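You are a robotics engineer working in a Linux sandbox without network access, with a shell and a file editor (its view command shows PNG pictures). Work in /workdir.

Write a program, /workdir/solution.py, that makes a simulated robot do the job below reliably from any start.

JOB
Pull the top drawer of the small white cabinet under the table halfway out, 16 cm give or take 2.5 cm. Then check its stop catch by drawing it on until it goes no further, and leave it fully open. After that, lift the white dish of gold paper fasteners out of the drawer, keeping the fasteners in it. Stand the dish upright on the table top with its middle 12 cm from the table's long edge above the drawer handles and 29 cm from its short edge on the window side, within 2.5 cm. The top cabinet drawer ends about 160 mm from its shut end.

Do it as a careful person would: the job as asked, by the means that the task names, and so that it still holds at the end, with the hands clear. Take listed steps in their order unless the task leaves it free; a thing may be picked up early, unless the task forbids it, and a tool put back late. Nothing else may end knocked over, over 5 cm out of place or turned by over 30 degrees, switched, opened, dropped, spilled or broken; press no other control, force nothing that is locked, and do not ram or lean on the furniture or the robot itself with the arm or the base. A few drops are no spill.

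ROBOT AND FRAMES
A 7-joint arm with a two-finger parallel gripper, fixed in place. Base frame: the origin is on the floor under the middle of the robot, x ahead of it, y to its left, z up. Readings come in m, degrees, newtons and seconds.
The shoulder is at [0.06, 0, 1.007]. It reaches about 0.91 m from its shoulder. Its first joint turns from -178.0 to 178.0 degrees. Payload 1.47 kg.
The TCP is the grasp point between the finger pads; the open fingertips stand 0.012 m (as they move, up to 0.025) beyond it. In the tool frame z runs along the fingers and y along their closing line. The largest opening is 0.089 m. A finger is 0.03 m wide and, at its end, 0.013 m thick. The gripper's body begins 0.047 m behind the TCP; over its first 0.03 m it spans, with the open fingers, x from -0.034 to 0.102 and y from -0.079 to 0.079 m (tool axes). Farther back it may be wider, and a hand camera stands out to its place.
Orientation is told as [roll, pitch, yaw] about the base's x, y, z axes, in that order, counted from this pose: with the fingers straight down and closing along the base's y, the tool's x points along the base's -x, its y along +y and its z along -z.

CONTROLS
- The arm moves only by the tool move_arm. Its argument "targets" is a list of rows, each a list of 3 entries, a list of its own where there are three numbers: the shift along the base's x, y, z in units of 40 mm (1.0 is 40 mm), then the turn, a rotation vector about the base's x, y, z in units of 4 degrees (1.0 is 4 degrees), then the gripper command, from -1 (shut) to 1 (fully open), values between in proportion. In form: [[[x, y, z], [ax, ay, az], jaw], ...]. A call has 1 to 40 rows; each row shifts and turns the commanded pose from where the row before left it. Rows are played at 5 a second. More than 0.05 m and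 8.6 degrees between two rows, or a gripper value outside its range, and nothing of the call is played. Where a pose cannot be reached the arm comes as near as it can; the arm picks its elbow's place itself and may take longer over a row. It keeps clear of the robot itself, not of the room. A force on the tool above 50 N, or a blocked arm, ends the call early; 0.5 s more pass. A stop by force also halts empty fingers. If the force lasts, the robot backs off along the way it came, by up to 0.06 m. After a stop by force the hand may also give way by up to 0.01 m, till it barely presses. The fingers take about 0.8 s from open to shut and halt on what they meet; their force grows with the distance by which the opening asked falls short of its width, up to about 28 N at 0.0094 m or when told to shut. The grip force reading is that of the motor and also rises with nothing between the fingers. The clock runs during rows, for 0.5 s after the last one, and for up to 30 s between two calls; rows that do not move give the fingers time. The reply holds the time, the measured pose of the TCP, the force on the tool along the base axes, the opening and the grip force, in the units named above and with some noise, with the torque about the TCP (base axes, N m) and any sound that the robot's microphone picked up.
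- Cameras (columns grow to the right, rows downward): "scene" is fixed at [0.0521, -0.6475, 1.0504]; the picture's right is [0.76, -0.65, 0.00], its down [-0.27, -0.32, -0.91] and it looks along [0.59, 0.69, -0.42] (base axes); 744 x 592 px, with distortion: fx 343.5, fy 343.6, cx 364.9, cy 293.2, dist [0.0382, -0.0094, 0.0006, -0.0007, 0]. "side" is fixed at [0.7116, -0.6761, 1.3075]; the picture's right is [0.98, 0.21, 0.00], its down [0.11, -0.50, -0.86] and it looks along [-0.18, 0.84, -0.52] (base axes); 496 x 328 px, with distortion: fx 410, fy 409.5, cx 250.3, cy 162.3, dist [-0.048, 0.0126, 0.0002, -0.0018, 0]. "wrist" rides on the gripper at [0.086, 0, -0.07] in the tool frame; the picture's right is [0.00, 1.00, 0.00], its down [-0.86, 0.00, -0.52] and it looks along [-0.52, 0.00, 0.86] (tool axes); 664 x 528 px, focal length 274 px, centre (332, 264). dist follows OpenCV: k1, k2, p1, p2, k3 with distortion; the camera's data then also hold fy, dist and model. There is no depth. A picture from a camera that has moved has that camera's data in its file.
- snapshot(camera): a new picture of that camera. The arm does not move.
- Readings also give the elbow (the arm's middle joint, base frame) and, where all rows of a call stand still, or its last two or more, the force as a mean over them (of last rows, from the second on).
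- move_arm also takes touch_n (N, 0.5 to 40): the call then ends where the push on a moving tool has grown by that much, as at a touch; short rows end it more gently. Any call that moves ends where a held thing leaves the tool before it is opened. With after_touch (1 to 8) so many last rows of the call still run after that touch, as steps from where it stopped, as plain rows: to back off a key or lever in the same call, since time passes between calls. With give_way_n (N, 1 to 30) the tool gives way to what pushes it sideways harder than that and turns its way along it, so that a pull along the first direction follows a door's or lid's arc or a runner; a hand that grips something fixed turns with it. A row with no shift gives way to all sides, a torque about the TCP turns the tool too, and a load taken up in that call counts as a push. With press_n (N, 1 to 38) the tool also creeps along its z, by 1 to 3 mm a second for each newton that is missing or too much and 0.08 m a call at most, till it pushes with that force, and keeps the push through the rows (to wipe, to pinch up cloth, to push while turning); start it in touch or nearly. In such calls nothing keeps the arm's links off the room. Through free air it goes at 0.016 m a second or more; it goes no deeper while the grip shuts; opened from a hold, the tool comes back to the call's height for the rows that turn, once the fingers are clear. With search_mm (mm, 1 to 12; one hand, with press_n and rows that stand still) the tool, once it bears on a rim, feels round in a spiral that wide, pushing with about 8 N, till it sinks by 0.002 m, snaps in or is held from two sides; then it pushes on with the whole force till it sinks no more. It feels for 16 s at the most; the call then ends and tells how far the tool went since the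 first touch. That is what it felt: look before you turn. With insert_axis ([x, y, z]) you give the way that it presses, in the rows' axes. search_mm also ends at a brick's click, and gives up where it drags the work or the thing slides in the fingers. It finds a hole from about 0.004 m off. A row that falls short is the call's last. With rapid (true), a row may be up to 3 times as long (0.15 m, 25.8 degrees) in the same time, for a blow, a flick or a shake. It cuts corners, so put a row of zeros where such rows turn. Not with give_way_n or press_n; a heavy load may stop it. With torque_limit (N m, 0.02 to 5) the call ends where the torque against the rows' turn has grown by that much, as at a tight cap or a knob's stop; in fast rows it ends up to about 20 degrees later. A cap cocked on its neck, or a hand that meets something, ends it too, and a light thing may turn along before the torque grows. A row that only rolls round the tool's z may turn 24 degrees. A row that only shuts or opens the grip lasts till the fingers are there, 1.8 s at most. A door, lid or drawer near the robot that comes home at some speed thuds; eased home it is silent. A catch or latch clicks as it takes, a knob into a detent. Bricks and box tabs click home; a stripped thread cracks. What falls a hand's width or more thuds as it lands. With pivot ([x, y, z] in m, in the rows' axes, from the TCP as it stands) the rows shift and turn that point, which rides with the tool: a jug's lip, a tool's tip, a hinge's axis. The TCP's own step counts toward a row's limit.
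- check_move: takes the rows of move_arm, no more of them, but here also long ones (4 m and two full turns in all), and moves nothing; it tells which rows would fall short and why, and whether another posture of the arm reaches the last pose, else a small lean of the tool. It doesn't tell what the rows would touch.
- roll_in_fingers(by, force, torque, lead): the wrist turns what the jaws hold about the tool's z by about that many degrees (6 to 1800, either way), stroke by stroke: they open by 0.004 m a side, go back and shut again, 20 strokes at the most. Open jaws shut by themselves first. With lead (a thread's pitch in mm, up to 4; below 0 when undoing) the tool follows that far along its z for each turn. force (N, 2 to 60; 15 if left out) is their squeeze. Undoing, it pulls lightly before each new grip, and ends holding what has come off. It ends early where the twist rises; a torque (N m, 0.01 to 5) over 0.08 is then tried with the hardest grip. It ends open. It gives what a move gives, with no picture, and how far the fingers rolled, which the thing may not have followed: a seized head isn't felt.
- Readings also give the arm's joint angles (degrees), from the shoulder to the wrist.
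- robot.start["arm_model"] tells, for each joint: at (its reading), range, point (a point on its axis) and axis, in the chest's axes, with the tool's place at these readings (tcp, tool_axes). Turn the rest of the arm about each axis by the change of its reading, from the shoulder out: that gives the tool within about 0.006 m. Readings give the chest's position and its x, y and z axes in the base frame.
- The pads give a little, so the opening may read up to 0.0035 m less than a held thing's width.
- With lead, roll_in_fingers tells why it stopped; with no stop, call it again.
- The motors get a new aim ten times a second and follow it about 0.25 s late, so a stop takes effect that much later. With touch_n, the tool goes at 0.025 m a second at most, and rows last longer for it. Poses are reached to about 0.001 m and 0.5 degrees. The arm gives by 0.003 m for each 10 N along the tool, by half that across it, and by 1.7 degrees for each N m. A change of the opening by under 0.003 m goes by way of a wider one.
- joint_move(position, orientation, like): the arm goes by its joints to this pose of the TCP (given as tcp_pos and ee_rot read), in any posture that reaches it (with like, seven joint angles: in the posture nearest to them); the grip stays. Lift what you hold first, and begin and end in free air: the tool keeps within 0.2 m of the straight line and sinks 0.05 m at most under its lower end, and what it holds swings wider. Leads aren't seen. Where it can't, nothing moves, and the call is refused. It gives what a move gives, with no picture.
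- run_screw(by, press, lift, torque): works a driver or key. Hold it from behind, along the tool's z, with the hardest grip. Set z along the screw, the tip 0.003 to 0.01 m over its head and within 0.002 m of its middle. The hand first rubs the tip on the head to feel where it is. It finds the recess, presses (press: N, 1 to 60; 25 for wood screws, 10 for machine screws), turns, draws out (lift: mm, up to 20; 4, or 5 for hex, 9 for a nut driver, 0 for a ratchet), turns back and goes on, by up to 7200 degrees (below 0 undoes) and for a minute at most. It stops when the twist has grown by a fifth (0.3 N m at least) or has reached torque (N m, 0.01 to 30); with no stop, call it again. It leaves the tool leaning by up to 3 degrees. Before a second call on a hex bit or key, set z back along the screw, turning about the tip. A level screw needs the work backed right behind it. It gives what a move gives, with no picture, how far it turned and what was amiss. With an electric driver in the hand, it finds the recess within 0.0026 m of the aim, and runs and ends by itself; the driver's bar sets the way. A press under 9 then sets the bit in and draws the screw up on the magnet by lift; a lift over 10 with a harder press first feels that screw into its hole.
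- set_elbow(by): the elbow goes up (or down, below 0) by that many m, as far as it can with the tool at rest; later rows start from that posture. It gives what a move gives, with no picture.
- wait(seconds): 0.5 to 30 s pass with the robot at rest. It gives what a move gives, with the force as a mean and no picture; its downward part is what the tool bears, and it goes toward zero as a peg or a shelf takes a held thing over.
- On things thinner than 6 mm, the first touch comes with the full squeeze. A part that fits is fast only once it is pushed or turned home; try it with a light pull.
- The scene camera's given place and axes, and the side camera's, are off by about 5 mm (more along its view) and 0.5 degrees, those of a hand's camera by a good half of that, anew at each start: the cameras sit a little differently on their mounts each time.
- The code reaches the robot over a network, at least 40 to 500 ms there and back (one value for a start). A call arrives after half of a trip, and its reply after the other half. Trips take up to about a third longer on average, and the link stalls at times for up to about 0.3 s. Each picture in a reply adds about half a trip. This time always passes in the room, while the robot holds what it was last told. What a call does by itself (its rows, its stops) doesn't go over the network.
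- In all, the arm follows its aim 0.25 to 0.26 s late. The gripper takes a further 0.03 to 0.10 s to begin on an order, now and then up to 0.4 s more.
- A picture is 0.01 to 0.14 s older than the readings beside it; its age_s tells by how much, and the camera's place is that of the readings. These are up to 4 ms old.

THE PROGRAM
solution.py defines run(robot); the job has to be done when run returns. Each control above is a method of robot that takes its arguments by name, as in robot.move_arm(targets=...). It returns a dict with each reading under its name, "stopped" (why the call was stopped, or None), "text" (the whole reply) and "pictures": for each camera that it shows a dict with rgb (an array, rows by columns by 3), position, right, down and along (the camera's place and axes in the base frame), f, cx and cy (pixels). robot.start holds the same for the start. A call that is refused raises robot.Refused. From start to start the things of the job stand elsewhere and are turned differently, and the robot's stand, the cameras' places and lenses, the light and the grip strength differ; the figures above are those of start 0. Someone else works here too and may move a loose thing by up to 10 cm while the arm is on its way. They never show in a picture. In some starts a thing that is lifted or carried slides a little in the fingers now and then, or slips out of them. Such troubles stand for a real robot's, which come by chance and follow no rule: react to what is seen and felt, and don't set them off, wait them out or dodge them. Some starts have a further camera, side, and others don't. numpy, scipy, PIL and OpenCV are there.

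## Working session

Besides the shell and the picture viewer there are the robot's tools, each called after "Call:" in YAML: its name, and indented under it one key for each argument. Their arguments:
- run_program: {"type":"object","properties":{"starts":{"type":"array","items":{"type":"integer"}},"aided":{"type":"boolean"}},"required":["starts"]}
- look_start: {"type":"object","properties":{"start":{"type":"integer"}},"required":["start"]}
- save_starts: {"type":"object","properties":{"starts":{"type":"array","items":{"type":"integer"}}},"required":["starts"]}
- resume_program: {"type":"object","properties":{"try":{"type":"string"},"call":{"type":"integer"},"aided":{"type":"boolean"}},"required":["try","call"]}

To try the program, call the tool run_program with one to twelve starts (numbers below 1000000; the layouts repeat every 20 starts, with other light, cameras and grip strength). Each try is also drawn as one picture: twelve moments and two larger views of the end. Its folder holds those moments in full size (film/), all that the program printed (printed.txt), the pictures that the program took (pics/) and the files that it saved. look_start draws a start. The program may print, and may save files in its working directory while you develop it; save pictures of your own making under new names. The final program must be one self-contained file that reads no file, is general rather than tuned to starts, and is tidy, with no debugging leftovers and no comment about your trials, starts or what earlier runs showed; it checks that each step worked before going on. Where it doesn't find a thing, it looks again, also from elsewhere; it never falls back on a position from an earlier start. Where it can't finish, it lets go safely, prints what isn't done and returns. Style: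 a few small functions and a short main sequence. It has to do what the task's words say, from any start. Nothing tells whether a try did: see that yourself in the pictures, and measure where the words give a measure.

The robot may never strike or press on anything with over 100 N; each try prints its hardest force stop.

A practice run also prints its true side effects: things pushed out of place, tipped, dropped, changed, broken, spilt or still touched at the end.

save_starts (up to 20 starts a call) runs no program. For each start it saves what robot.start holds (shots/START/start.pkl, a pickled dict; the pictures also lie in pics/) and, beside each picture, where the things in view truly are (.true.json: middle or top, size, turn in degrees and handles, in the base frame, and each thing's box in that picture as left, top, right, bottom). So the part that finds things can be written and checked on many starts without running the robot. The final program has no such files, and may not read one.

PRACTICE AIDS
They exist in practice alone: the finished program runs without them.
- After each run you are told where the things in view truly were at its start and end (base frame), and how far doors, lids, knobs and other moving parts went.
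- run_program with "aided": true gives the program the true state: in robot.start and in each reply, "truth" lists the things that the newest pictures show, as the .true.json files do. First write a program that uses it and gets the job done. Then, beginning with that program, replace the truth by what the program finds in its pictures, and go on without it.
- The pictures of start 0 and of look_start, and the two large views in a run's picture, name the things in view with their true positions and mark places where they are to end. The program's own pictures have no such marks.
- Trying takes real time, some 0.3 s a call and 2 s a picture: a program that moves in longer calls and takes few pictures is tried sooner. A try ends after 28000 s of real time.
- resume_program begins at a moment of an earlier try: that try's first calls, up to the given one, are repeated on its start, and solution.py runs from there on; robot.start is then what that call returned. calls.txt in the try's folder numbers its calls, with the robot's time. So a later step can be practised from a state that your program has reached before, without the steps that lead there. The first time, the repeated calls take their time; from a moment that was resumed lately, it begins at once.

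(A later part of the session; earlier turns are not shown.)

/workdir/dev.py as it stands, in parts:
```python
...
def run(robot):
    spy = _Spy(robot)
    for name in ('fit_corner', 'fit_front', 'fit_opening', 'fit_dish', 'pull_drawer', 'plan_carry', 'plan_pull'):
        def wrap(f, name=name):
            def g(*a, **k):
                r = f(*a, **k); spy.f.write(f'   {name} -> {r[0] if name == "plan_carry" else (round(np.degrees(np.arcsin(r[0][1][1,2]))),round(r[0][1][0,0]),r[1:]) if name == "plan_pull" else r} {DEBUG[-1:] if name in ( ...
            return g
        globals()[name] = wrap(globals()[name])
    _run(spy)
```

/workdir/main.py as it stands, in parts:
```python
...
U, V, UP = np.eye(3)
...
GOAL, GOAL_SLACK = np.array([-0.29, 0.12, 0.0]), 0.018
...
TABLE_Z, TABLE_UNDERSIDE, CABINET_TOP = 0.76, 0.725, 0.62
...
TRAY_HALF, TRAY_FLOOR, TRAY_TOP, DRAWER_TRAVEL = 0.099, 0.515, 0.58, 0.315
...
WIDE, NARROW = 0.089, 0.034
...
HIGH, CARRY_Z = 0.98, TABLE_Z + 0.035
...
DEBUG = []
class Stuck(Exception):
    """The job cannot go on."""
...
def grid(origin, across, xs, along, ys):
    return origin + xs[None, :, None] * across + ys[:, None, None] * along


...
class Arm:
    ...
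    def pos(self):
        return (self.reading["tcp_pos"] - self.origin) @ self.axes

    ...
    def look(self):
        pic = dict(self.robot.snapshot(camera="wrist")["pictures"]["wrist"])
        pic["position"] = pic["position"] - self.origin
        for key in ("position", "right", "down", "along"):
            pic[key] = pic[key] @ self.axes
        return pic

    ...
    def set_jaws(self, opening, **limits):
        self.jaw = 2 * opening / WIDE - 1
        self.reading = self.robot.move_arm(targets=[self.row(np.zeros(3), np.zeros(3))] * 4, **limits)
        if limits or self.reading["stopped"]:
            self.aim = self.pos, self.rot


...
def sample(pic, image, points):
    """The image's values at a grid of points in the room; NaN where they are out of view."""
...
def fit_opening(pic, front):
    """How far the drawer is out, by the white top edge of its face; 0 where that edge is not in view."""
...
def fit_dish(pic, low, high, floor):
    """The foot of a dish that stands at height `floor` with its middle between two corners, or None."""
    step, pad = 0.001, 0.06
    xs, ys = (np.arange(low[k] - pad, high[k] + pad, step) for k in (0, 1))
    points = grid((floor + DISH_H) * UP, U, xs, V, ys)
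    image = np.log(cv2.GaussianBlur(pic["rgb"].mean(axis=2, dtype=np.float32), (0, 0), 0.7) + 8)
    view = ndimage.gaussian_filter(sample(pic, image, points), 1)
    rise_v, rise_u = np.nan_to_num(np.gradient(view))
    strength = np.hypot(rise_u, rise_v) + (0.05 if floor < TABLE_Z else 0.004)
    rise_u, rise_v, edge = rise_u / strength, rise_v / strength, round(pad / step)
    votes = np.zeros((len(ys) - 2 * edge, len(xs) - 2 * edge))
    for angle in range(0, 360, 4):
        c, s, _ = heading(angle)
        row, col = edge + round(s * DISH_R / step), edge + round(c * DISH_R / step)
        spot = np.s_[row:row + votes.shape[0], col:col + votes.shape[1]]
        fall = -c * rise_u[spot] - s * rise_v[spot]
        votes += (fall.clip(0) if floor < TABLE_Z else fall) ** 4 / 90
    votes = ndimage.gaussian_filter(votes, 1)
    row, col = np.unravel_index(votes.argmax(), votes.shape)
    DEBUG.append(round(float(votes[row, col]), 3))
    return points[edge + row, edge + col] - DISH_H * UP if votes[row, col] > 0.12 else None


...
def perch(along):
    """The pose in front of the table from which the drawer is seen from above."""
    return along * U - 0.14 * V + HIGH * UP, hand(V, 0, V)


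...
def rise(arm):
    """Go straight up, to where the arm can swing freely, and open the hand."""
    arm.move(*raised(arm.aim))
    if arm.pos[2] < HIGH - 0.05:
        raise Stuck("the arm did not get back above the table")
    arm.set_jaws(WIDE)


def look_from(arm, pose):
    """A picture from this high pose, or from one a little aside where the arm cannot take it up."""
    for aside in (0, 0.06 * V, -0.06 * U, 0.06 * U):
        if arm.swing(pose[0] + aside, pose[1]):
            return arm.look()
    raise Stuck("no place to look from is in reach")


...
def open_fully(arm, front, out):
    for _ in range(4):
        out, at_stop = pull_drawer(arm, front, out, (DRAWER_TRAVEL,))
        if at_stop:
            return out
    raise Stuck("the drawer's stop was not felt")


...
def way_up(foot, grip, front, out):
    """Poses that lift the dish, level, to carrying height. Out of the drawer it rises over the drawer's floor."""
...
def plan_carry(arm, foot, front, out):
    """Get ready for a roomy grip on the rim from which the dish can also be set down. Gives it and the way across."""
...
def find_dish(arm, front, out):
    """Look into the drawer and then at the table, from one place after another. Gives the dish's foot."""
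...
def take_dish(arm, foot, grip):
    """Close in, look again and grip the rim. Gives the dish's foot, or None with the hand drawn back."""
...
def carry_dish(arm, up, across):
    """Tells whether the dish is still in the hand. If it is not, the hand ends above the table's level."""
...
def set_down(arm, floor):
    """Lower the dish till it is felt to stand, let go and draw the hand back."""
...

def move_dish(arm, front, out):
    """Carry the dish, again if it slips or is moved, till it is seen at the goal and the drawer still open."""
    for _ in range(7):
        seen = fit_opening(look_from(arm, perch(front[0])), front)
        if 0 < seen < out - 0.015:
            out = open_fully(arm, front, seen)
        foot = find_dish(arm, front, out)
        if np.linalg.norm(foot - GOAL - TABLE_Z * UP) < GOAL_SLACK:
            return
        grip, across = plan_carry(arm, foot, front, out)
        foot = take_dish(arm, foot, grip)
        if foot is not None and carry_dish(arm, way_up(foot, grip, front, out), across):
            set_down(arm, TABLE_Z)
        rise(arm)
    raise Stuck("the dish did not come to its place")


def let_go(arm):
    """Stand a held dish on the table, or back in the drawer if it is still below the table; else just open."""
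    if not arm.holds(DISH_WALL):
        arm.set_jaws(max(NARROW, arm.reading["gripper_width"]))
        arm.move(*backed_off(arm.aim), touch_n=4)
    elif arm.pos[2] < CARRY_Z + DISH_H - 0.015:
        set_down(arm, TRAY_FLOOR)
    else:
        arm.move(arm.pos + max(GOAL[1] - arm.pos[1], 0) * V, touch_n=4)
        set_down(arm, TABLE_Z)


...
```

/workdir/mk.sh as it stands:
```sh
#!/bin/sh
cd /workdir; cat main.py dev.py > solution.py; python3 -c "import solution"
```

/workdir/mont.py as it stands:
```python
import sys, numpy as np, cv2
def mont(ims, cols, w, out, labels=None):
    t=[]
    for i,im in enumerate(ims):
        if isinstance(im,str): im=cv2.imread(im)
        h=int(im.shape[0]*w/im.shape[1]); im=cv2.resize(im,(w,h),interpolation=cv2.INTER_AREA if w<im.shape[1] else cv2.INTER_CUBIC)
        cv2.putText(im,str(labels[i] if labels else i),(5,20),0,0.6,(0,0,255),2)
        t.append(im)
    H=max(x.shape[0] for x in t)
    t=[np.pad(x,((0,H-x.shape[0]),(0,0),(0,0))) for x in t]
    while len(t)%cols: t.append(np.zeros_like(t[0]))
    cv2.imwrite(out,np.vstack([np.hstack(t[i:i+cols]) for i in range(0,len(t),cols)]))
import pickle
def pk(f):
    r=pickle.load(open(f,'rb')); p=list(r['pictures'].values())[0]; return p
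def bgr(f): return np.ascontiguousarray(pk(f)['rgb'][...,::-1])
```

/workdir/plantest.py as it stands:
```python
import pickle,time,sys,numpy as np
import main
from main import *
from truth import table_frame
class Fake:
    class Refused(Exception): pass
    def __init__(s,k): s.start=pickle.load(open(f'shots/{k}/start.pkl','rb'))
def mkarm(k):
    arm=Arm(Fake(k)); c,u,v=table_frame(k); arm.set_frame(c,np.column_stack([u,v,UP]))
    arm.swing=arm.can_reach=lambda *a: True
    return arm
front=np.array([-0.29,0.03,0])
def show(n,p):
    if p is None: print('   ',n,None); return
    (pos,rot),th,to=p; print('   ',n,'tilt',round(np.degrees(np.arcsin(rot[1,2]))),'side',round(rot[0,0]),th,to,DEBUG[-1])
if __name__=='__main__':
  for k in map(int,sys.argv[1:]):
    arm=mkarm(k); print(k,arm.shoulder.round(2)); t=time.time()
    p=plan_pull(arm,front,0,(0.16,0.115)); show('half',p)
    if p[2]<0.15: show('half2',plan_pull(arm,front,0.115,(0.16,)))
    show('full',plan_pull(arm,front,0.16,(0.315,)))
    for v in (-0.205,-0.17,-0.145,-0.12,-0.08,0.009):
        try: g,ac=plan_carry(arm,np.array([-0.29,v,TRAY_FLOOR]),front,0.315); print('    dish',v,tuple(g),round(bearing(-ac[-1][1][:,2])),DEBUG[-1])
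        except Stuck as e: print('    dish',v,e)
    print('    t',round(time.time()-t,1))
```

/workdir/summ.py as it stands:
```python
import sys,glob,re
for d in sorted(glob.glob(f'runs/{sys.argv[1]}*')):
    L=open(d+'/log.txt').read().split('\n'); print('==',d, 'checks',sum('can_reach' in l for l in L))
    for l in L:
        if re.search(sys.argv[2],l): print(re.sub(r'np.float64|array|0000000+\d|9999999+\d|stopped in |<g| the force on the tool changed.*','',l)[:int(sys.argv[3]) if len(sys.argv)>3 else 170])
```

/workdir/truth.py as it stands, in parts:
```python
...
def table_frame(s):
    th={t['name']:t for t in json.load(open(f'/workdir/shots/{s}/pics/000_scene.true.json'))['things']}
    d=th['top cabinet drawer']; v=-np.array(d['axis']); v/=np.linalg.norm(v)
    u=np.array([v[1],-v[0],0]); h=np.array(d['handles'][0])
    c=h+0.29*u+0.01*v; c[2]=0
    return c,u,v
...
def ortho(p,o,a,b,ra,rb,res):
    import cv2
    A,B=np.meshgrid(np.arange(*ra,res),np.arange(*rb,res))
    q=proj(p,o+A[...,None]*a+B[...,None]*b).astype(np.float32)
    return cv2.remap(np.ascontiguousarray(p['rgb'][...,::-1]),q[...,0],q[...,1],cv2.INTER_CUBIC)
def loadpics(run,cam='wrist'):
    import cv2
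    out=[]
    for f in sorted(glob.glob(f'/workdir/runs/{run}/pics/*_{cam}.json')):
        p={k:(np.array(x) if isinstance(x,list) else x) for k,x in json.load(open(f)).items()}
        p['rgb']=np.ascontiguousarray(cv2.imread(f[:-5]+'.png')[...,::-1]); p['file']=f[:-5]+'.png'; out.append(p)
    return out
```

```bash
cd /workdir && cp main.py main_v3.py; python3 summ.py 013_start14 'take_dish|carry_dish|set_down|fit_dish|plan_carry ->|find_dish' 200 | sed 's/{.touch_n.*}//' ; python3 summ.py 013 'plan_carry ->|plan_pull ->|look<take_dish' 140 | cut -c1-130
```

```text
== runs/013_start14 checks 5
48 swing<find_dish<move_dish t111.6 p[-0.2874, -0.1403, 0.9801] F[0.3, 1.0, 0.4] w0.0889/0.1 q[38, -6, -29, 120, -3, 65, -34]  
49 look<find_dish<move_dish [([-0.287, -0.103, 0.534], 0)]
   fit_dish -> [-0.29       -0.10115533  0.515     ] [0.364]
   plan_carry -> Grip(azimuth=300, lean=16, side=-1) [(0.78, 2.38, [89, -49, -74, 122, -36, 68, -135], 232)]
52 set_jaws<take_dish<move_dish t123.9 p[-0.2586, -0.1555, 0.98] F[-0.1, 0.6, 0.1] w0.0334/0.0 q[88, -48, -74, 122, -35, 68, -136]  
53 move<travel<take_dish t127.5 p[-0.2576, -0.1558, 0.6493] F[-0.3, 0.3, -0.3] w0.0334/0.1 q[119, -62, -130, 125, -72, 29, -124]  
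54 move<travel<take_dish t128.8 p[-0.2562, -0.1546, 0.5986] F[0.4, 0.7, 0.3] w0.0334/0.0 q[124, -68, -136, 120, -78, 25, -121]  
55 look<take_dish<move_dish [([-0.287, -0.103, 0.534], 0), ([-0.274, -0.103, 0.528], 0), ([-0.294, -0.115, 0.528], 0), ([-0.294, -0.091, 0.528], 0)]
   fit_dish -> [-0.286      -0.10815533  0.515     ] [0.494]
56 move<travel<take_dish t130.6 p[-0.253, -0.1618, 0.599] F[-0.1, 0.3, 0.3] w0.0334/0.1 q[123, -68, -136, 120, -78, 25, -122]  
57 move<take_dish<move_dish t133.2 p[-0.2605, -0.1517, 0.5545] F[-0.3, -0.4, 0.4] w0.0334/0.0 q[128, -74, -140, 114, -83, 23, -118]  
58 set_jaws<take_dish<move_dish t135.2 p[-0.2606, -0.1498, 0.5578] F[-0.4, 1.1, 6.0] w0.0072/27.7 q[127, -74, -140, 114, -83, 23, -120]  
59 move<carry_dish<move_dish t136.5 p[-0.2596, -0.1536, 0.5784] F[0.5, -0.2, -0.2] w0.0064/27.4 q[121, -74, -138, 118, -78, 21, -127]  
60 move<carry_dish<move_dish t139.1 p[-0.2581, -0.1525, 0.738] F[-0.0, 0.6, -0.3] w0.0/22.6 q[105, -58, -114, 132, -60, 34, -133]  row 9: the held thing left the tool; the commanded pose is 
61 move<travel<carry_dish t140.8 p[-0.261, -0.1542, 0.8335] F[0.9, -0.6, -0.8] w0.0/22.7 q[94, -54, -96, 134, -48, 45, -136]  
66 swing<find_dish<move_dish t149.7 p[-0.2876, -0.1402, 0.9797] F[0.1, -0.1, 0.2] w0.0887/0.0 q[45, -6, -36, 120, -4, 65, -33]  
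67 look<find_dish<move_dish [([-0.267, -0.136, 0.534], 0)]
   fit_dish -> [-0.272      -0.13515533  0.515     ] [0.34]
   plan_carry -> Grip(azimuth=225, lean=10, side=-1) [(0.59, 1.85, [-8, -22, 15, 138, 5, 53, -86], 111)]
70 set_jaws<take_dish<move_dish t161.5 p[-0.3122, -0.1761, 0.9799] F[-0.1, 0.2, 0.6] w0.0343/0.0 q[-7, -22, 15, 138, 5, 53, -86]  
71 move<travel<take_dish t165.0 p[-0.3129, -0.1756, 0.6516] F[0.3, -0.4, 0.0] w0.0343/0.0 q[14, 34, -11, 144, -34, -9, -51]  
72 move<travel<take_dish t166.4 p[-0.3132, -0.1753, 0.6005] F[-0.4, -0.0, 0.6] w0.0343/0.1 q[18, 46, -14, 139, -32, -16, -50]  
73 look<take_dish<move_dish [([-0.267, -0.136, 0.534], 0), ([-0.282, -0.127, 0.528], 0), ([-0.274, -0.123, 0.528], 0), ([-0.245, -0.145, 0.528], 0)]
   fit_dish -> [-0.271      -0.13815533  0.515     ] [0.416]
74 move<travel<take_dish t168.2 p[-0.3126, -0.1788, 0.6004] F[0.0, -0.6, -0.2] w0.0343/0.1 q[18, 46, -14, 140, -32, -17, -50]  
75 move<take_dish<move_dish t170.8 p[-0.3064, -0.1726, 0.5578] F[0.5, -0.2, 0.7] w0.0343/0.1 q[18, 55, -14, 133, -30, -20, -50]  
76 set_jaws<take_dish<move_dish t172.8 p[-0.3053, -0.1717, 0.5605] F[-0.3, -0.7, 5.1] w0.0092/27.4 q[19, 55, -15, 134, -29, -21, -50]  
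77 move<carry_dish<move_dish t174.4 p[-0.3072, -0.1745, 0.5802] F[0.6, 0.1, -1.0] w0.0069/27.6 q[32, 59, -23, 141, -18, -39, -51]  
78 move<carry_dish<move_dish t177.9 p[-0.3072, -0.1735, 0.8352] F[0.0, -0.3, -1.5] w0.0069/27.9 q[52, -9, -50, 156, -42, 11, -48]  
79 move<carry_dish<move_dish t180.3 p[-0.3099, -0.0502, 0.8333] F[0.1, 0.2, -0.9] w0.0069/28.1 q[53, 12, -34, 138, 15, 10, -94]  
80 move<carry_dish<move_dish t182.7 p[-0.3106, 0.075, 0.8336] F[-0.5, 0.9, -2.2] w0.0069/27.8 q[43, 29, -21, 112, 24, 21, -107]  
81 move<set_down<move_dish t185.5 p[-0.3114, 0.0746, 0.8022] F[0.7, -0.8, -0.9] w0.0069/28.3 q[40, 32, -18, 112, 26, 17, -108]  row 10:
82 set_jaws<set_down<move_dish t187.3 p[-0.3113, 0.0747, 0.8023] F[0.1, 0.1, -0.4] w0.0279/0.1 q[40, 32, -18, 112, 26, 17, -108]  
83 move<set_down<move_dish t189.2 p[-0.3174, 0.0602, 0.8443] F[0.5, 0.9, -1.1] w0.0279/0.1 q[44, 25, -22, 116, 22, 21, -105]  
88 swing<find_dish<move_dish t197.2 p[-0.2877, -0.1403, 0.9795] F[0.1, 0.7, 0.5] w0.0889/0.1 q[43, -6, -34, 120, -4, 65, -33]  
89 look<find_dish<move_dish []
   fit_dish -> None [0.076]
90 swing<find_dish<move_dish t199.7 p[-0.2898, 0.0202, 0.9805] F[-1.6, -0.6, -1.2] w0.0889/0.1 q[-4, 5, 19, 119, 26, 31, -50]  
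91 look<find_dish<move_dish [([-0.29, 0.124, 0.778], 0), ([-0.266, 0.125, 0.772], 0), ([-0.308, 0.127, 0.772], 0), ([-0.301, 0.134, 0.772], 0)]
   fit_dish -> [-0.293  0.123  0.76 ] [0.669]
== runs/013_start11 checks 4
   plan_pull -> (45, -1, (0.012, 0.16)) [(0.75, 1.53, [-82, 7, 66, 126, -126, -42, -11], 226)]
   plan_pull -> (45, 1, (0.012, 0.315)) [(0.72, 1.48, [-4, -21, 2, 147, 62, 36, -4], 175)]
   plan_carry -> Grip(azimuth=60, lean=16, side=1) [(0.82, 2.12, [27, 14, -22, 97, 2, 86, -101], 336)]
55 look<take_dish<move_dish [([-0.292, -0.185, 0.534], 0), ([-0.279, -0.185, 0.528], 0), ([-0.299, -0.173, 0.528], 0), ([-0.299, -
== runs/013_start14 checks 5
   plan_pull -> (45, -1, (0.012, 0.16)) [(0.7, 1.49, [-10, 2, -8, 128, -118, -46, -17], 276)]
   plan_pull -> (45, 1, (0.012, 0.315)) [(0.72, 1.47, [-3, -21, 2, 148, 63, 36, -3], 167)]
   plan_carry -> Grip(azimuth=300, lean=16, side=-1) [(0.78, 2.38, [89, -49, -74, 122, -36, 68, -135], 232)]
55 look<take_dish<move_dish [([-0.287, -0.103, 0.534], 0), ([-0.274, -0.103, 0.528], 0), ([-0.294, -0.115, 0.528], 0), ([-0.294, -
   plan_carry -> Grip(azimuth=225, lean=10, side=-1) [(0.59, 1.85, [-8, -22, 15, 138, 5, 53, -86], 111)]
73 look<take_dish<move_dish [([-0.267, -0.136, 0.534], 0), ([-0.282, -0.127, 0.528], 0), ([-0.274, -0.123, 0.528], 0), ([-0.245, -
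== runs/013_start16 checks 4
   plan_pull -> (20, -1, (0.012, 0.16)) [(0.7, 0.52, [61, -68, -48, 152, -57, 73, -47], 15)]
   plan_pull -> (-10, -1, (0.017, 0.315)) [(0.72, -0.05, [-23, -18, 19, 130, 5, 77, -96], 27)]
   plan_carry -> Grip(azimuth=255, lean=22, side=-1) [(0.55, 2.49, [69, -58, -50, 147, -61, 70, -26], 54)]
55 look<take_dish<move_dish [([-0.288, -0.04, 0.534], 0), ([-0.296, -0.052, 0.528], 0), ([-0.276, -0.04, 0.528], 0), ([-0.296, -0.
== runs/013_start2 checks 4
   plan_pull -> (45, 1, (0.012, 0.16)) [(0.64, 1.35, [-3, -37, 0, 160, 57, 39, 2], 125)]
   plan_pull -> (0, -1, (0.017, 0.315)) [(0.77, 0.57, [26, -19, -15, 133, -5, 65, -121], 64)]
   plan_carry -> Grip(azimuth=120, lean=16, side=-1) [(0.78, 1.91, [47, -13, -22, 127, -17, 77, 46], 255)]
55 look<take_dish<move_dish [([-0.288, -0.182, 0.534], 0), ([-0.296, -0.171, 0.528], 0), ([-0.277, -0.182, 0.528], 0), ([-0.296, -
== runs/013_start4 checks 4
   plan_pull -> (45, 1, (0.012, 0.16)) [(0.71, 1.41, [19, -27, 24, 150, 71, 44, -6], 196)]
   plan_pull -> (45, 1, (0.012, 0.315)) [(0.71, 1.47, [19, -27, 24, 150, 71, 44, -6], 148)]
   plan_carry -> Grip(azimuth=240, lean=16, side=-1) [(0.68, 2.23, [-54, 55, 124, 141, -53, 68, -53], 86)]
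55 look<take_dish<move_dish [([-0.29, -0.117, 0.534], 0), ([-0.298, -0.129, 0.528], 0), ([-0.298, -0.105, 0.528], 0), ([-0.278, -0
== runs/013_start6 checks 4
   plan_pull -> (35, 1, (0.012, 0.16)) [(0.76, 1.37, [-23, -11, 54, 134, 44, 23, 41], 219)]
   plan_pull -> (20, 1, (0.012, 0.315)) [(0.64, 1.11, [38, -2, -8, 124, 8, 39, 70], 117)]
   plan_carry -> Grip(azimuth=255, lean=22, side=-1) [(0.81, 2.81, [29, 4, 6, 118, -4, 36, -81], 322)]
55 look<take_dish<move_dish [([-0.29, -0.026, 0.534], 0), ([-0.298, -0.038, 0.528], 0), ([-0.279, -0.026, 0.528], 0), ([-0.298, -0
== runs/013_start7 checks 4
   plan_pull -> (45, -1, (0.012, 0.16)) [(0.72, 1.49, [12, 3, -32, 127, -117, -47, -18], 276)]
   plan_pull -> (45, 1, (0.012, 0.315)) [(0.72, 1.47, [-3, -21, 2, 147, 63, 36, -3], 173)]
   plan_carry -> Grip(azimuth=240, lean=10, side=-1) [(0.72, 1.93, [21, -20, -11, 138, -4, 53, -92], 228)]
55 look<take_dish<move_dish [([-0.287, -0.119, 0.534], 0), ([-0.295, -0.131, 0.528], 0), ([-0.295, -0.107, 0.528], 0), ([-0.275, -
== runs/013_start8 checks 4
   plan_pull -> (45, -1, (0.012, 0.16)) [(0.7, 1.46, [72, 5, -40, 125, -114, -44, -14], 221)]
   plan_pull -> (45, 1, (0.012, 0.315)) [(0.71, 1.47, [48, -17, 4, 144, 65, 30, 0], 151)]
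   plan_carry -> Grip(azimuth=210, lean=10, side=-1) [(0.66, 1.67, [36, -15, 22, 132, 1, 53, -64], 88)]
55 look<take_dish<move_dish [([-0.252, -0.155, 0.534], 0), ([-0.26, -0.167, 0.528], 0), ([-0.26, -0.143, 0.528], 0), ([-0.24, -0.1
```

```bash
cd /workdir && grep -h "carry_dish\|set_jaws<take" runs/01[23]*/log.txt | grep -v "w0.03\|w0.0/" | awk '{for(i=1;i<=NF;i++) if($i ~ /^w0/) printf "%s ", $i; if ($2 ~ /carry/ && ++n%4==0) print ""}' | head -30; cat > solution.py <<'EOF'
import numpy as np
def run(robot):
    def show(tag):
        r=robot.snapshot(camera='wrist')
        d=[t for t in r['truth'] if t['name']=='bead dish']
        print(tag,r['time_s'],r['tcp_pos'],r['gripper_width'],r['grasp_force'],[(np.round(np.array(t['centre'])-r['tcp_pos'],4).tolist(),t['tilt']) for t in d])
    show('start')
    for i in range(9):
        r=robot.move_arm(targets=[[[0,0,0.15],[0,0,0],-1]]*5)
        show(str(r['stopped'])[:40])
        if r['stopped']: break
EOF
```

```text
w0.0095/27.7 w0.0063/28.0 w0.0063/27.3 w0.0063/28.2 w0.0063/27.0 
w0.0068/28.0 w0.0068/27.9 w0.0068/27.5 w0.0072/28.0 w0.0072/28.1 w0.0072/27.5 
w0.0072/27.7 w0.0072/27.8 w0.0072/28.1 w0.0096/23.4 w0.0068/22.7 
w0.0068/22.9 w0.0068/22.7 w0.0068/23.3 w0.0066/27.7 w0.0066/27.8 
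w0.0066/27.8 w0.0066/27.8 w0.0076/20.9 w0.0068/20.7 w0.0068/21.2 
w0.0068/21.3 w0.0068/21.2 w0.0072/27.7 w0.0064/27.4 w0.0092/27.4 w0.0069/27.6 
w0.0069/27.9 w0.0069/28.1 w0.0069/27.8 w0.007/21.9 w0.007/22.0 
w0.007/21.9 w0.007/21.9 w0.007/21.9 w0.0081/28.4 w0.0069/28.2 
w0.0069/27.6 w0.0069/27.8 w0.0069/28.0 w0.0077/27.8 w0.0071/21.7 
w0.0071/28.1 w0.0071/27.9 w0.0071/28.1 w0.0067/28.3 w0.0067/27.9 
w0.0067/27.7 w0.0067/27.9 w0.0067/27.9 w0.009/28.2 w0.007/28.2 
w0.007/28.0 w0.007/28.1 w0.007/27.9 w0.0097/27.9 w0.0074/28.4 
w0.0074/27.9 w0.0074/28.1 w0.0074/27.6 
```

Call:
resume_program:
  try: "runs/013_start14"
  call: 59
  aided: true

```text
start 14: the program crashed; ended at 134 s after 1 calls; force stops 0; side effects: bead dish is still touched; picture: runs/014_start14/film.png
truly, at the start (base frame, m): top cabinet drawer middle [0.705, 0.267, 0.537], slid to 0.0 (shut 0.0, open 0.315); right front of the table top [0.714, 0.191, 0.76], turned -45.0 degrees; stud pot middle [0.676, 0.486, 0.769], turned -45.0 degrees; tweezers middle [0.617, 0.597, 0.767], turned 10.0 degrees; pick-up tool cap middle [0.569, 0.625, 0.768], turned 25.0 degrees; tweezers leaf middle [0.623, 0.591, 0.767], turned to -0.0 degrees (shut 0.0, open 5.0)
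truly, at the end (base frame, m): top cabinet drawer middle [0.483, 0.044, 0.537], slid to 0.315 (shut 0.0, open 0.315); bead dish middle [0.524, 0.085, 0.558], turned -42.0 degrees; right front of the table top [0.714, 0.191, 0.76], turned -45.0 degrees; paper fastener middle [0.51, 0.081, 0.552], turned -42.0 degrees; paper fastener middle [0.533, 0.077, 0.552], turned -42.0 degrees; paper fastener middle [0.526, 0.099, 0.552], turned -42.0 degrees; second cabinet drawer middle [0.705, 0.267, 0.441], slid to 0.0 (shut 0.0, open 0.315); third cabinet drawer middle [0.705, 0.267, 0.345], slid to 0.0 (shut 0.0, open 0.315); eraser middle [0.848, 0.085, 0.766], turned 25.0 degrees; fourth cabinet drawer middle [0.705, 0.267, 0.249], slid to 0.0 (shut 0.0, open 0.315)
truly, parts that move: top cabinet drawer slides from 0 (shut) to 315 (open) mm: 0 at the start, 0 to 315 on the way, 315 at the end; tweezers leaf turns from 0 (shut) to 5 (open) degrees: -0 at the start, -0 to -0 on the way, -0 at the end; embossing folder turns from 0 (shut) to 100 (open) degrees: -0 at the start, -0 to -0 on the way, -0 at the end; press bed slides from 0 (shut) to 172 (open) mm: 0 at the start, 0 to 0 on the way, 0 at the end; second cabinet drawer slides from 0 (shut) to 315 (open) mm: 0 at the start, 0 to 0 on the way, 0 at the end; third cabinet drawer slides from 0 (shut) to 315 (open) mm: 0 at the start, 0 to 0 on the way, 0 at the end; fourth cabinet drawer slides from 0 (shut) to 315 (open) mm: 0 at the start, 0 to 0 on the way, 0 at the end; fifth cabinet drawer slides from 0 (shut) to 315 (open) mm: 0 at the start, 0 to 0 on the way, 0 at the end
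Traceback (most recent call last):
  File "solution.py", line 7, in run
    show('start')
    ~~~~^^^^^^^^^
  File "solution.py", line 6, in show
    print(tag,r['time_s'],r['tcp_pos'],r['gripper_width'],r['grasp_force'],[(np.round(np.array(t['centre'])-r['tcp_pos'],4).tolist(),t['tilt']) for t in d])
              ~^^^^^^^^^^
KeyError: 'time_s'
```

```bash
cd /workdir && cat > solution.py <<'EOF'
import numpy as np
def run(robot):
    def show(tag,r):
        s=robot.snapshot(camera='wrist')
        d=[t for t in s['truth'] if t['name']=='bead dish']
        print(tag,r['time_s'],r['tcp_pos'],r['gripper_width'],r['grasp_force'],[(np.round(np.array(t['centre'])-r['tcp_pos'],4).tolist(),t['tilt']) for t in d])
    show('start',robot.start)
    for i in range(9):
        r=robot.move_arm(targets=[[[0,0,0.15],[0,0,0],-1]]*5)
        show(str(r['stopped'])[:40],r)
        if r['stopped']: break
EOF
```

```text
(no output)
```

Call:
resume_program:
  try: "runs/013_start14"
  call: 59
  aided: true

```text
start 14: the program ran to its end; ended at 138 s after 5 calls; force stops 0; side effects: none; picture: runs/015_start14/film.png
truly, at the start (base frame, m): top cabinet drawer middle [0.705, 0.267, 0.537], slid to 0.0 (shut 0.0, open 0.315); right front of the table top [0.714, 0.191, 0.76], turned -45.0 degrees; stud pot middle [0.676, 0.486, 0.769], turned -45.0 degrees; tweezers middle [0.617, 0.597, 0.767], turned 10.0 degrees; pick-up tool cap middle [0.569, 0.625, 0.768], turned 25.0 degrees; tweezers leaf middle [0.623, 0.591, 0.767], turned to -0.0 degrees (shut 0.0, open 5.0)
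truly, at the end (base frame, m): top cabinet drawer middle [0.483, 0.044, 0.537], slid to 0.315 (shut 0.0, open 0.315); bead dish middle [0.522, 0.071, 0.534], turned -34.0 degrees; right front of the table top [0.714, 0.191, 0.76], turned -45.0 degrees; paper fastener middle [0.509, 0.084, 0.528], turned -35.0 degrees; paper fastener middle [0.524, 0.097, 0.528], turned -12.0 degrees; paper fastener middle [0.534, 0.096, 0.528], turned -34.0 degrees; second cabinet drawer middle [0.705, 0.267, 0.441], slid to 0.0 (shut 0.0, open 0.315); eraser middle [0.848, 0.085, 0.766], turned 25.0 degrees; third cabinet drawer middle [0.705, 0.267, 0.345], slid to 0.0 (shut 0.0, open 0.315)
truly, parts that move: top cabinet drawer slides from 0 (shut) to 315 (open) mm: 0 at the start, 0 to 315 on the way, 315 at the end; tweezers leaf turns from 0 (shut) to 5 (open) degrees: -0 at the start, -0 to -0 on the way, -0 at the end; second cabinet drawer slides from 0 (shut) to 315 (open) mm: 0 at the start, 0 to 0 on the way, 0 at the end; third cabinet drawer slides from 0 (shut) to 315 (open) mm: 0 at the start, 0 to 0 on the way, 0 at the end; fourth cabinet drawer slides from 0 (shut) to 315 (open) mm: 0 at the start, 0 to 0 on the way, 0 at the end
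start 133.7 [0.5111, 0.0349, 0.5786] 0.0064 27.8 [([0.0129, 0.0501, -0.0206], 0)]
None 135.8 [0.512, 0.034, 0.6098] 0.0076 1.2 [([0.01, 0.037, -0.0758], 0)]
stopped in row 1: the held thing left th 137.2 [0.5116, 0.0343, 0.6096] 0.0 21.6 [([0.0104, 0.0367, -0.0756], 0)]
```

```bash
cd /workdir; python3 summ.py 013_start8 'look<|fit_dish' 150 | cut -c1-120; grep -h -B1 "fit_dish" runs/01[23]*/log.txt | grep -v "^--" | paste - - | awk '{print $2, ($0 ~ /None/ ? "none" : ($0 ~ /0.76 *\]/ ? "table":"drawer")), $NF}' | sort | awk '{k=$1" "$2; a[k]=a[k]" "$3} END{for(k in a) print k, a[k]}'
```

```text
== runs/013_start8 checks 4
2 look<find_table []
4 look<find_table []
6 look<find_table []
8 look<find_table []
12 look<find_front<open_halfway []
29 look<look_from<pull_drawer [([-0.251, -0.0, 0.534], 0)]
45 look<look_from<pull_drawer [([-0.252, -0.155, 0.534], 0)]
47 look<look_from<move_dish [([-0.252, -0.155, 0.534], 0)]
49 look<find_dish<move_dish [([-0.252, -0.155, 0.534], 0)]
   fit_dish -> [-0.255      -0.15089808  0.515     ] [0.271]
55 look<take_dish<move_dish [([-0.252, -0.155, 0.534], 0), ([-0.26, -0.167, 0.528], 0), ([-0.26, -0.143, 0.528], 0), ([-
   fit_dish -> [-0.255      -0.15489808  0.515     ] [0.474]
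69 look<look_from<move_dish []
71 look<find_dish<move_dish []
   fit_dish -> None [0.078]
73 look<find_dish<move_dish [([-0.288, 0.121, 0.778], 0), ([-0.294, 0.109, 0.772], 0), ([-0.277, 0.124, 0.772], 0), ([-0
   fit_dish -> [-0.291  0.123  0.76 ] [0.612]
look<find_dish<move_dish drawer  [0.271] [0.283] [0.284] [0.293] [0.303] [0.34] [0.354] [0.364] [0.382] [0.386] [0.403] [0.409] [0.432] [0.465]
look<take_dish<move_dish drawer  [0.368] [0.377] [0.416] [0.416] [0.427] [0.443] [0.448] [0.459] [0.461] [0.464] [0.469] [0.474] [0.494] [0.51]
look<find_dish<move_dish table  [0.404] [0.458] [0.489] [0.568] [0.5] [0.605] [0.606] [0.612] [0.624] [0.627] [0.637] [0.639] [0.669]
look<find_dish<move_dish none  [0.065] [0.073] [0.074] [0.076] [0.076] [0.076] [0.077] [0.078] [0.079] [0.081] [0.082] [0.084] [0.086]
```

```bash
cd /workdir && cat > goldtest.py <<'EOF'
from truth import *
from mont import mont
import cv2,glob,os,sys,re
ims=[];labs=[]
for d in sorted(sum([glob.glob(f'runs/{p}*') for p in sys.argv[1:]],[])):
    if 'Not done' in open(d+'/printed.txt').read(): continue
    s=int(d.split('start')[1]); c,u,v=table_frame(s%20)
    p=loadpics(d[5:])[-1]
    im=ortho(p,c+[0,0,0.768],u,-v,(-0.29-0.06,-0.29+0.06),(-0.12-0.06,-0.12+0.06),0.001)
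    f=im.astype(np.float32); y=np.log((f[...,2]+f[...,1])/2+8)-np.log(f[...,0]+8); y=cv2.GaussianBlur(y,(0,0),1)[20:100,20:100]; y-=np.median(y)
    ims.append(im); labs.append(f'{s} {y.max():.2f} {np.percentile(y,90):.2f}')
mont(ims,7,220,'m1.png',labs)
EOF
python3 goldtest.py 012 013
```

```text
(no output)
```

View /workdir/m1.png

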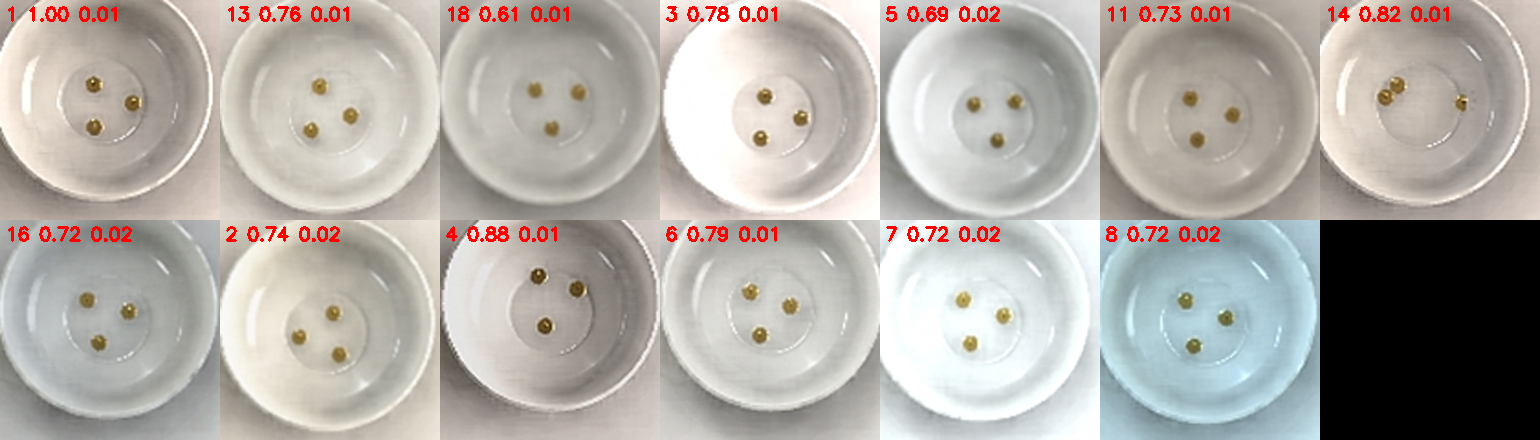

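```bash
cd /workdir && python3 - <<'EOF'
s=open('main.py').read()
s=s.replace("votes[row, col] > 0.12 else None\n",'''votes[row, col] > 0.16 else None


def shows_gold(pic, low, high, height):
    """Whether a small yellow thing lies at this height between two corners."""
    rgb = cv2.GaussianBlur(pic["rgb"].astype(np.float32), (0, 0), 1) + 25
    points = grid(height * UP, U, np.arange(low[0], high[0], 0.001), V, np.arange(low[1], high[1], 0.001))
    yellow = sample(pic, np.log(rgb[..., :2].mean(axis=2) / rgb[..., 2]), points)
    DEBUG.append(round(float(np.nanmax(yellow) - np.nanmedian(yellow)), 2))
    return np.nanmax(yellow) - np.nanmedian(yellow) > 0.22
''')
s=s.replace("self.jaw = 2 * opening / WIDE - 1","self.jaw = min(2 * opening / WIDE - 1, 1)")
s=s.replace("if arm.pos[2] < HIGH - 0.05:","if arm.pos[2] < HIGH - 0.09:")
a=s.index('def move_dish('); b=s.index('def let_go(')
s=s[:a]+'''def move_dish(arm, front, out):
    """Carry the dish, again if it slips or is moved, till it is seen at the goal and the drawer still open."""
    for _ in range(7):
        drawer_view = look_from(arm, perch(front[0]))
        seen = fit_opening(drawer_view, front)
        if 0 < seen < out - 0.015:
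            out = open_fully(arm, front, seen)
        foot = find_dish(arm, front, out)
        if np.linalg.norm(foot - GOAL - TABLE_Z * UP) < GOAL_SLACK:
            floor = front - 0.09 * U - (out - 0.03) * V, front + 0.09 * U - 0.02 * V, TRAY_FLOOR
            if shows_gold(drawer_view, *floor) or not shows_gold(arm.look(), foot - 0.04, foot + 0.04, TABLE_Z):
                raise Stuck("the dish is in place, but the fasteners are not all in it")
            return
        grip, across = plan_carry(arm, foot, front, out)
        foot = take_dish(arm, foot, grip)
        if foot is not None and carry_dish(arm, way_up(foot, grip, front, out), across):
            set_down(arm, TABLE_Z)
        rise(arm)
    raise Stuck("the dish did not come to its place")


'''+s[b:]
open('main.py','w').write(s)
d=open('dev.py').read()
d=d.replace("'plan_carry', 'plan_pull')","'plan_carry', 'plan_pull', 'shows_gold')").replace('("fit_dish","plan_carry","plan_pull")','("fit_dish","plan_carry","plan_pull","shows_gold")')
open('dev.py','w').write(d)
EOF
./mk.sh
```

```text
(no output)
```

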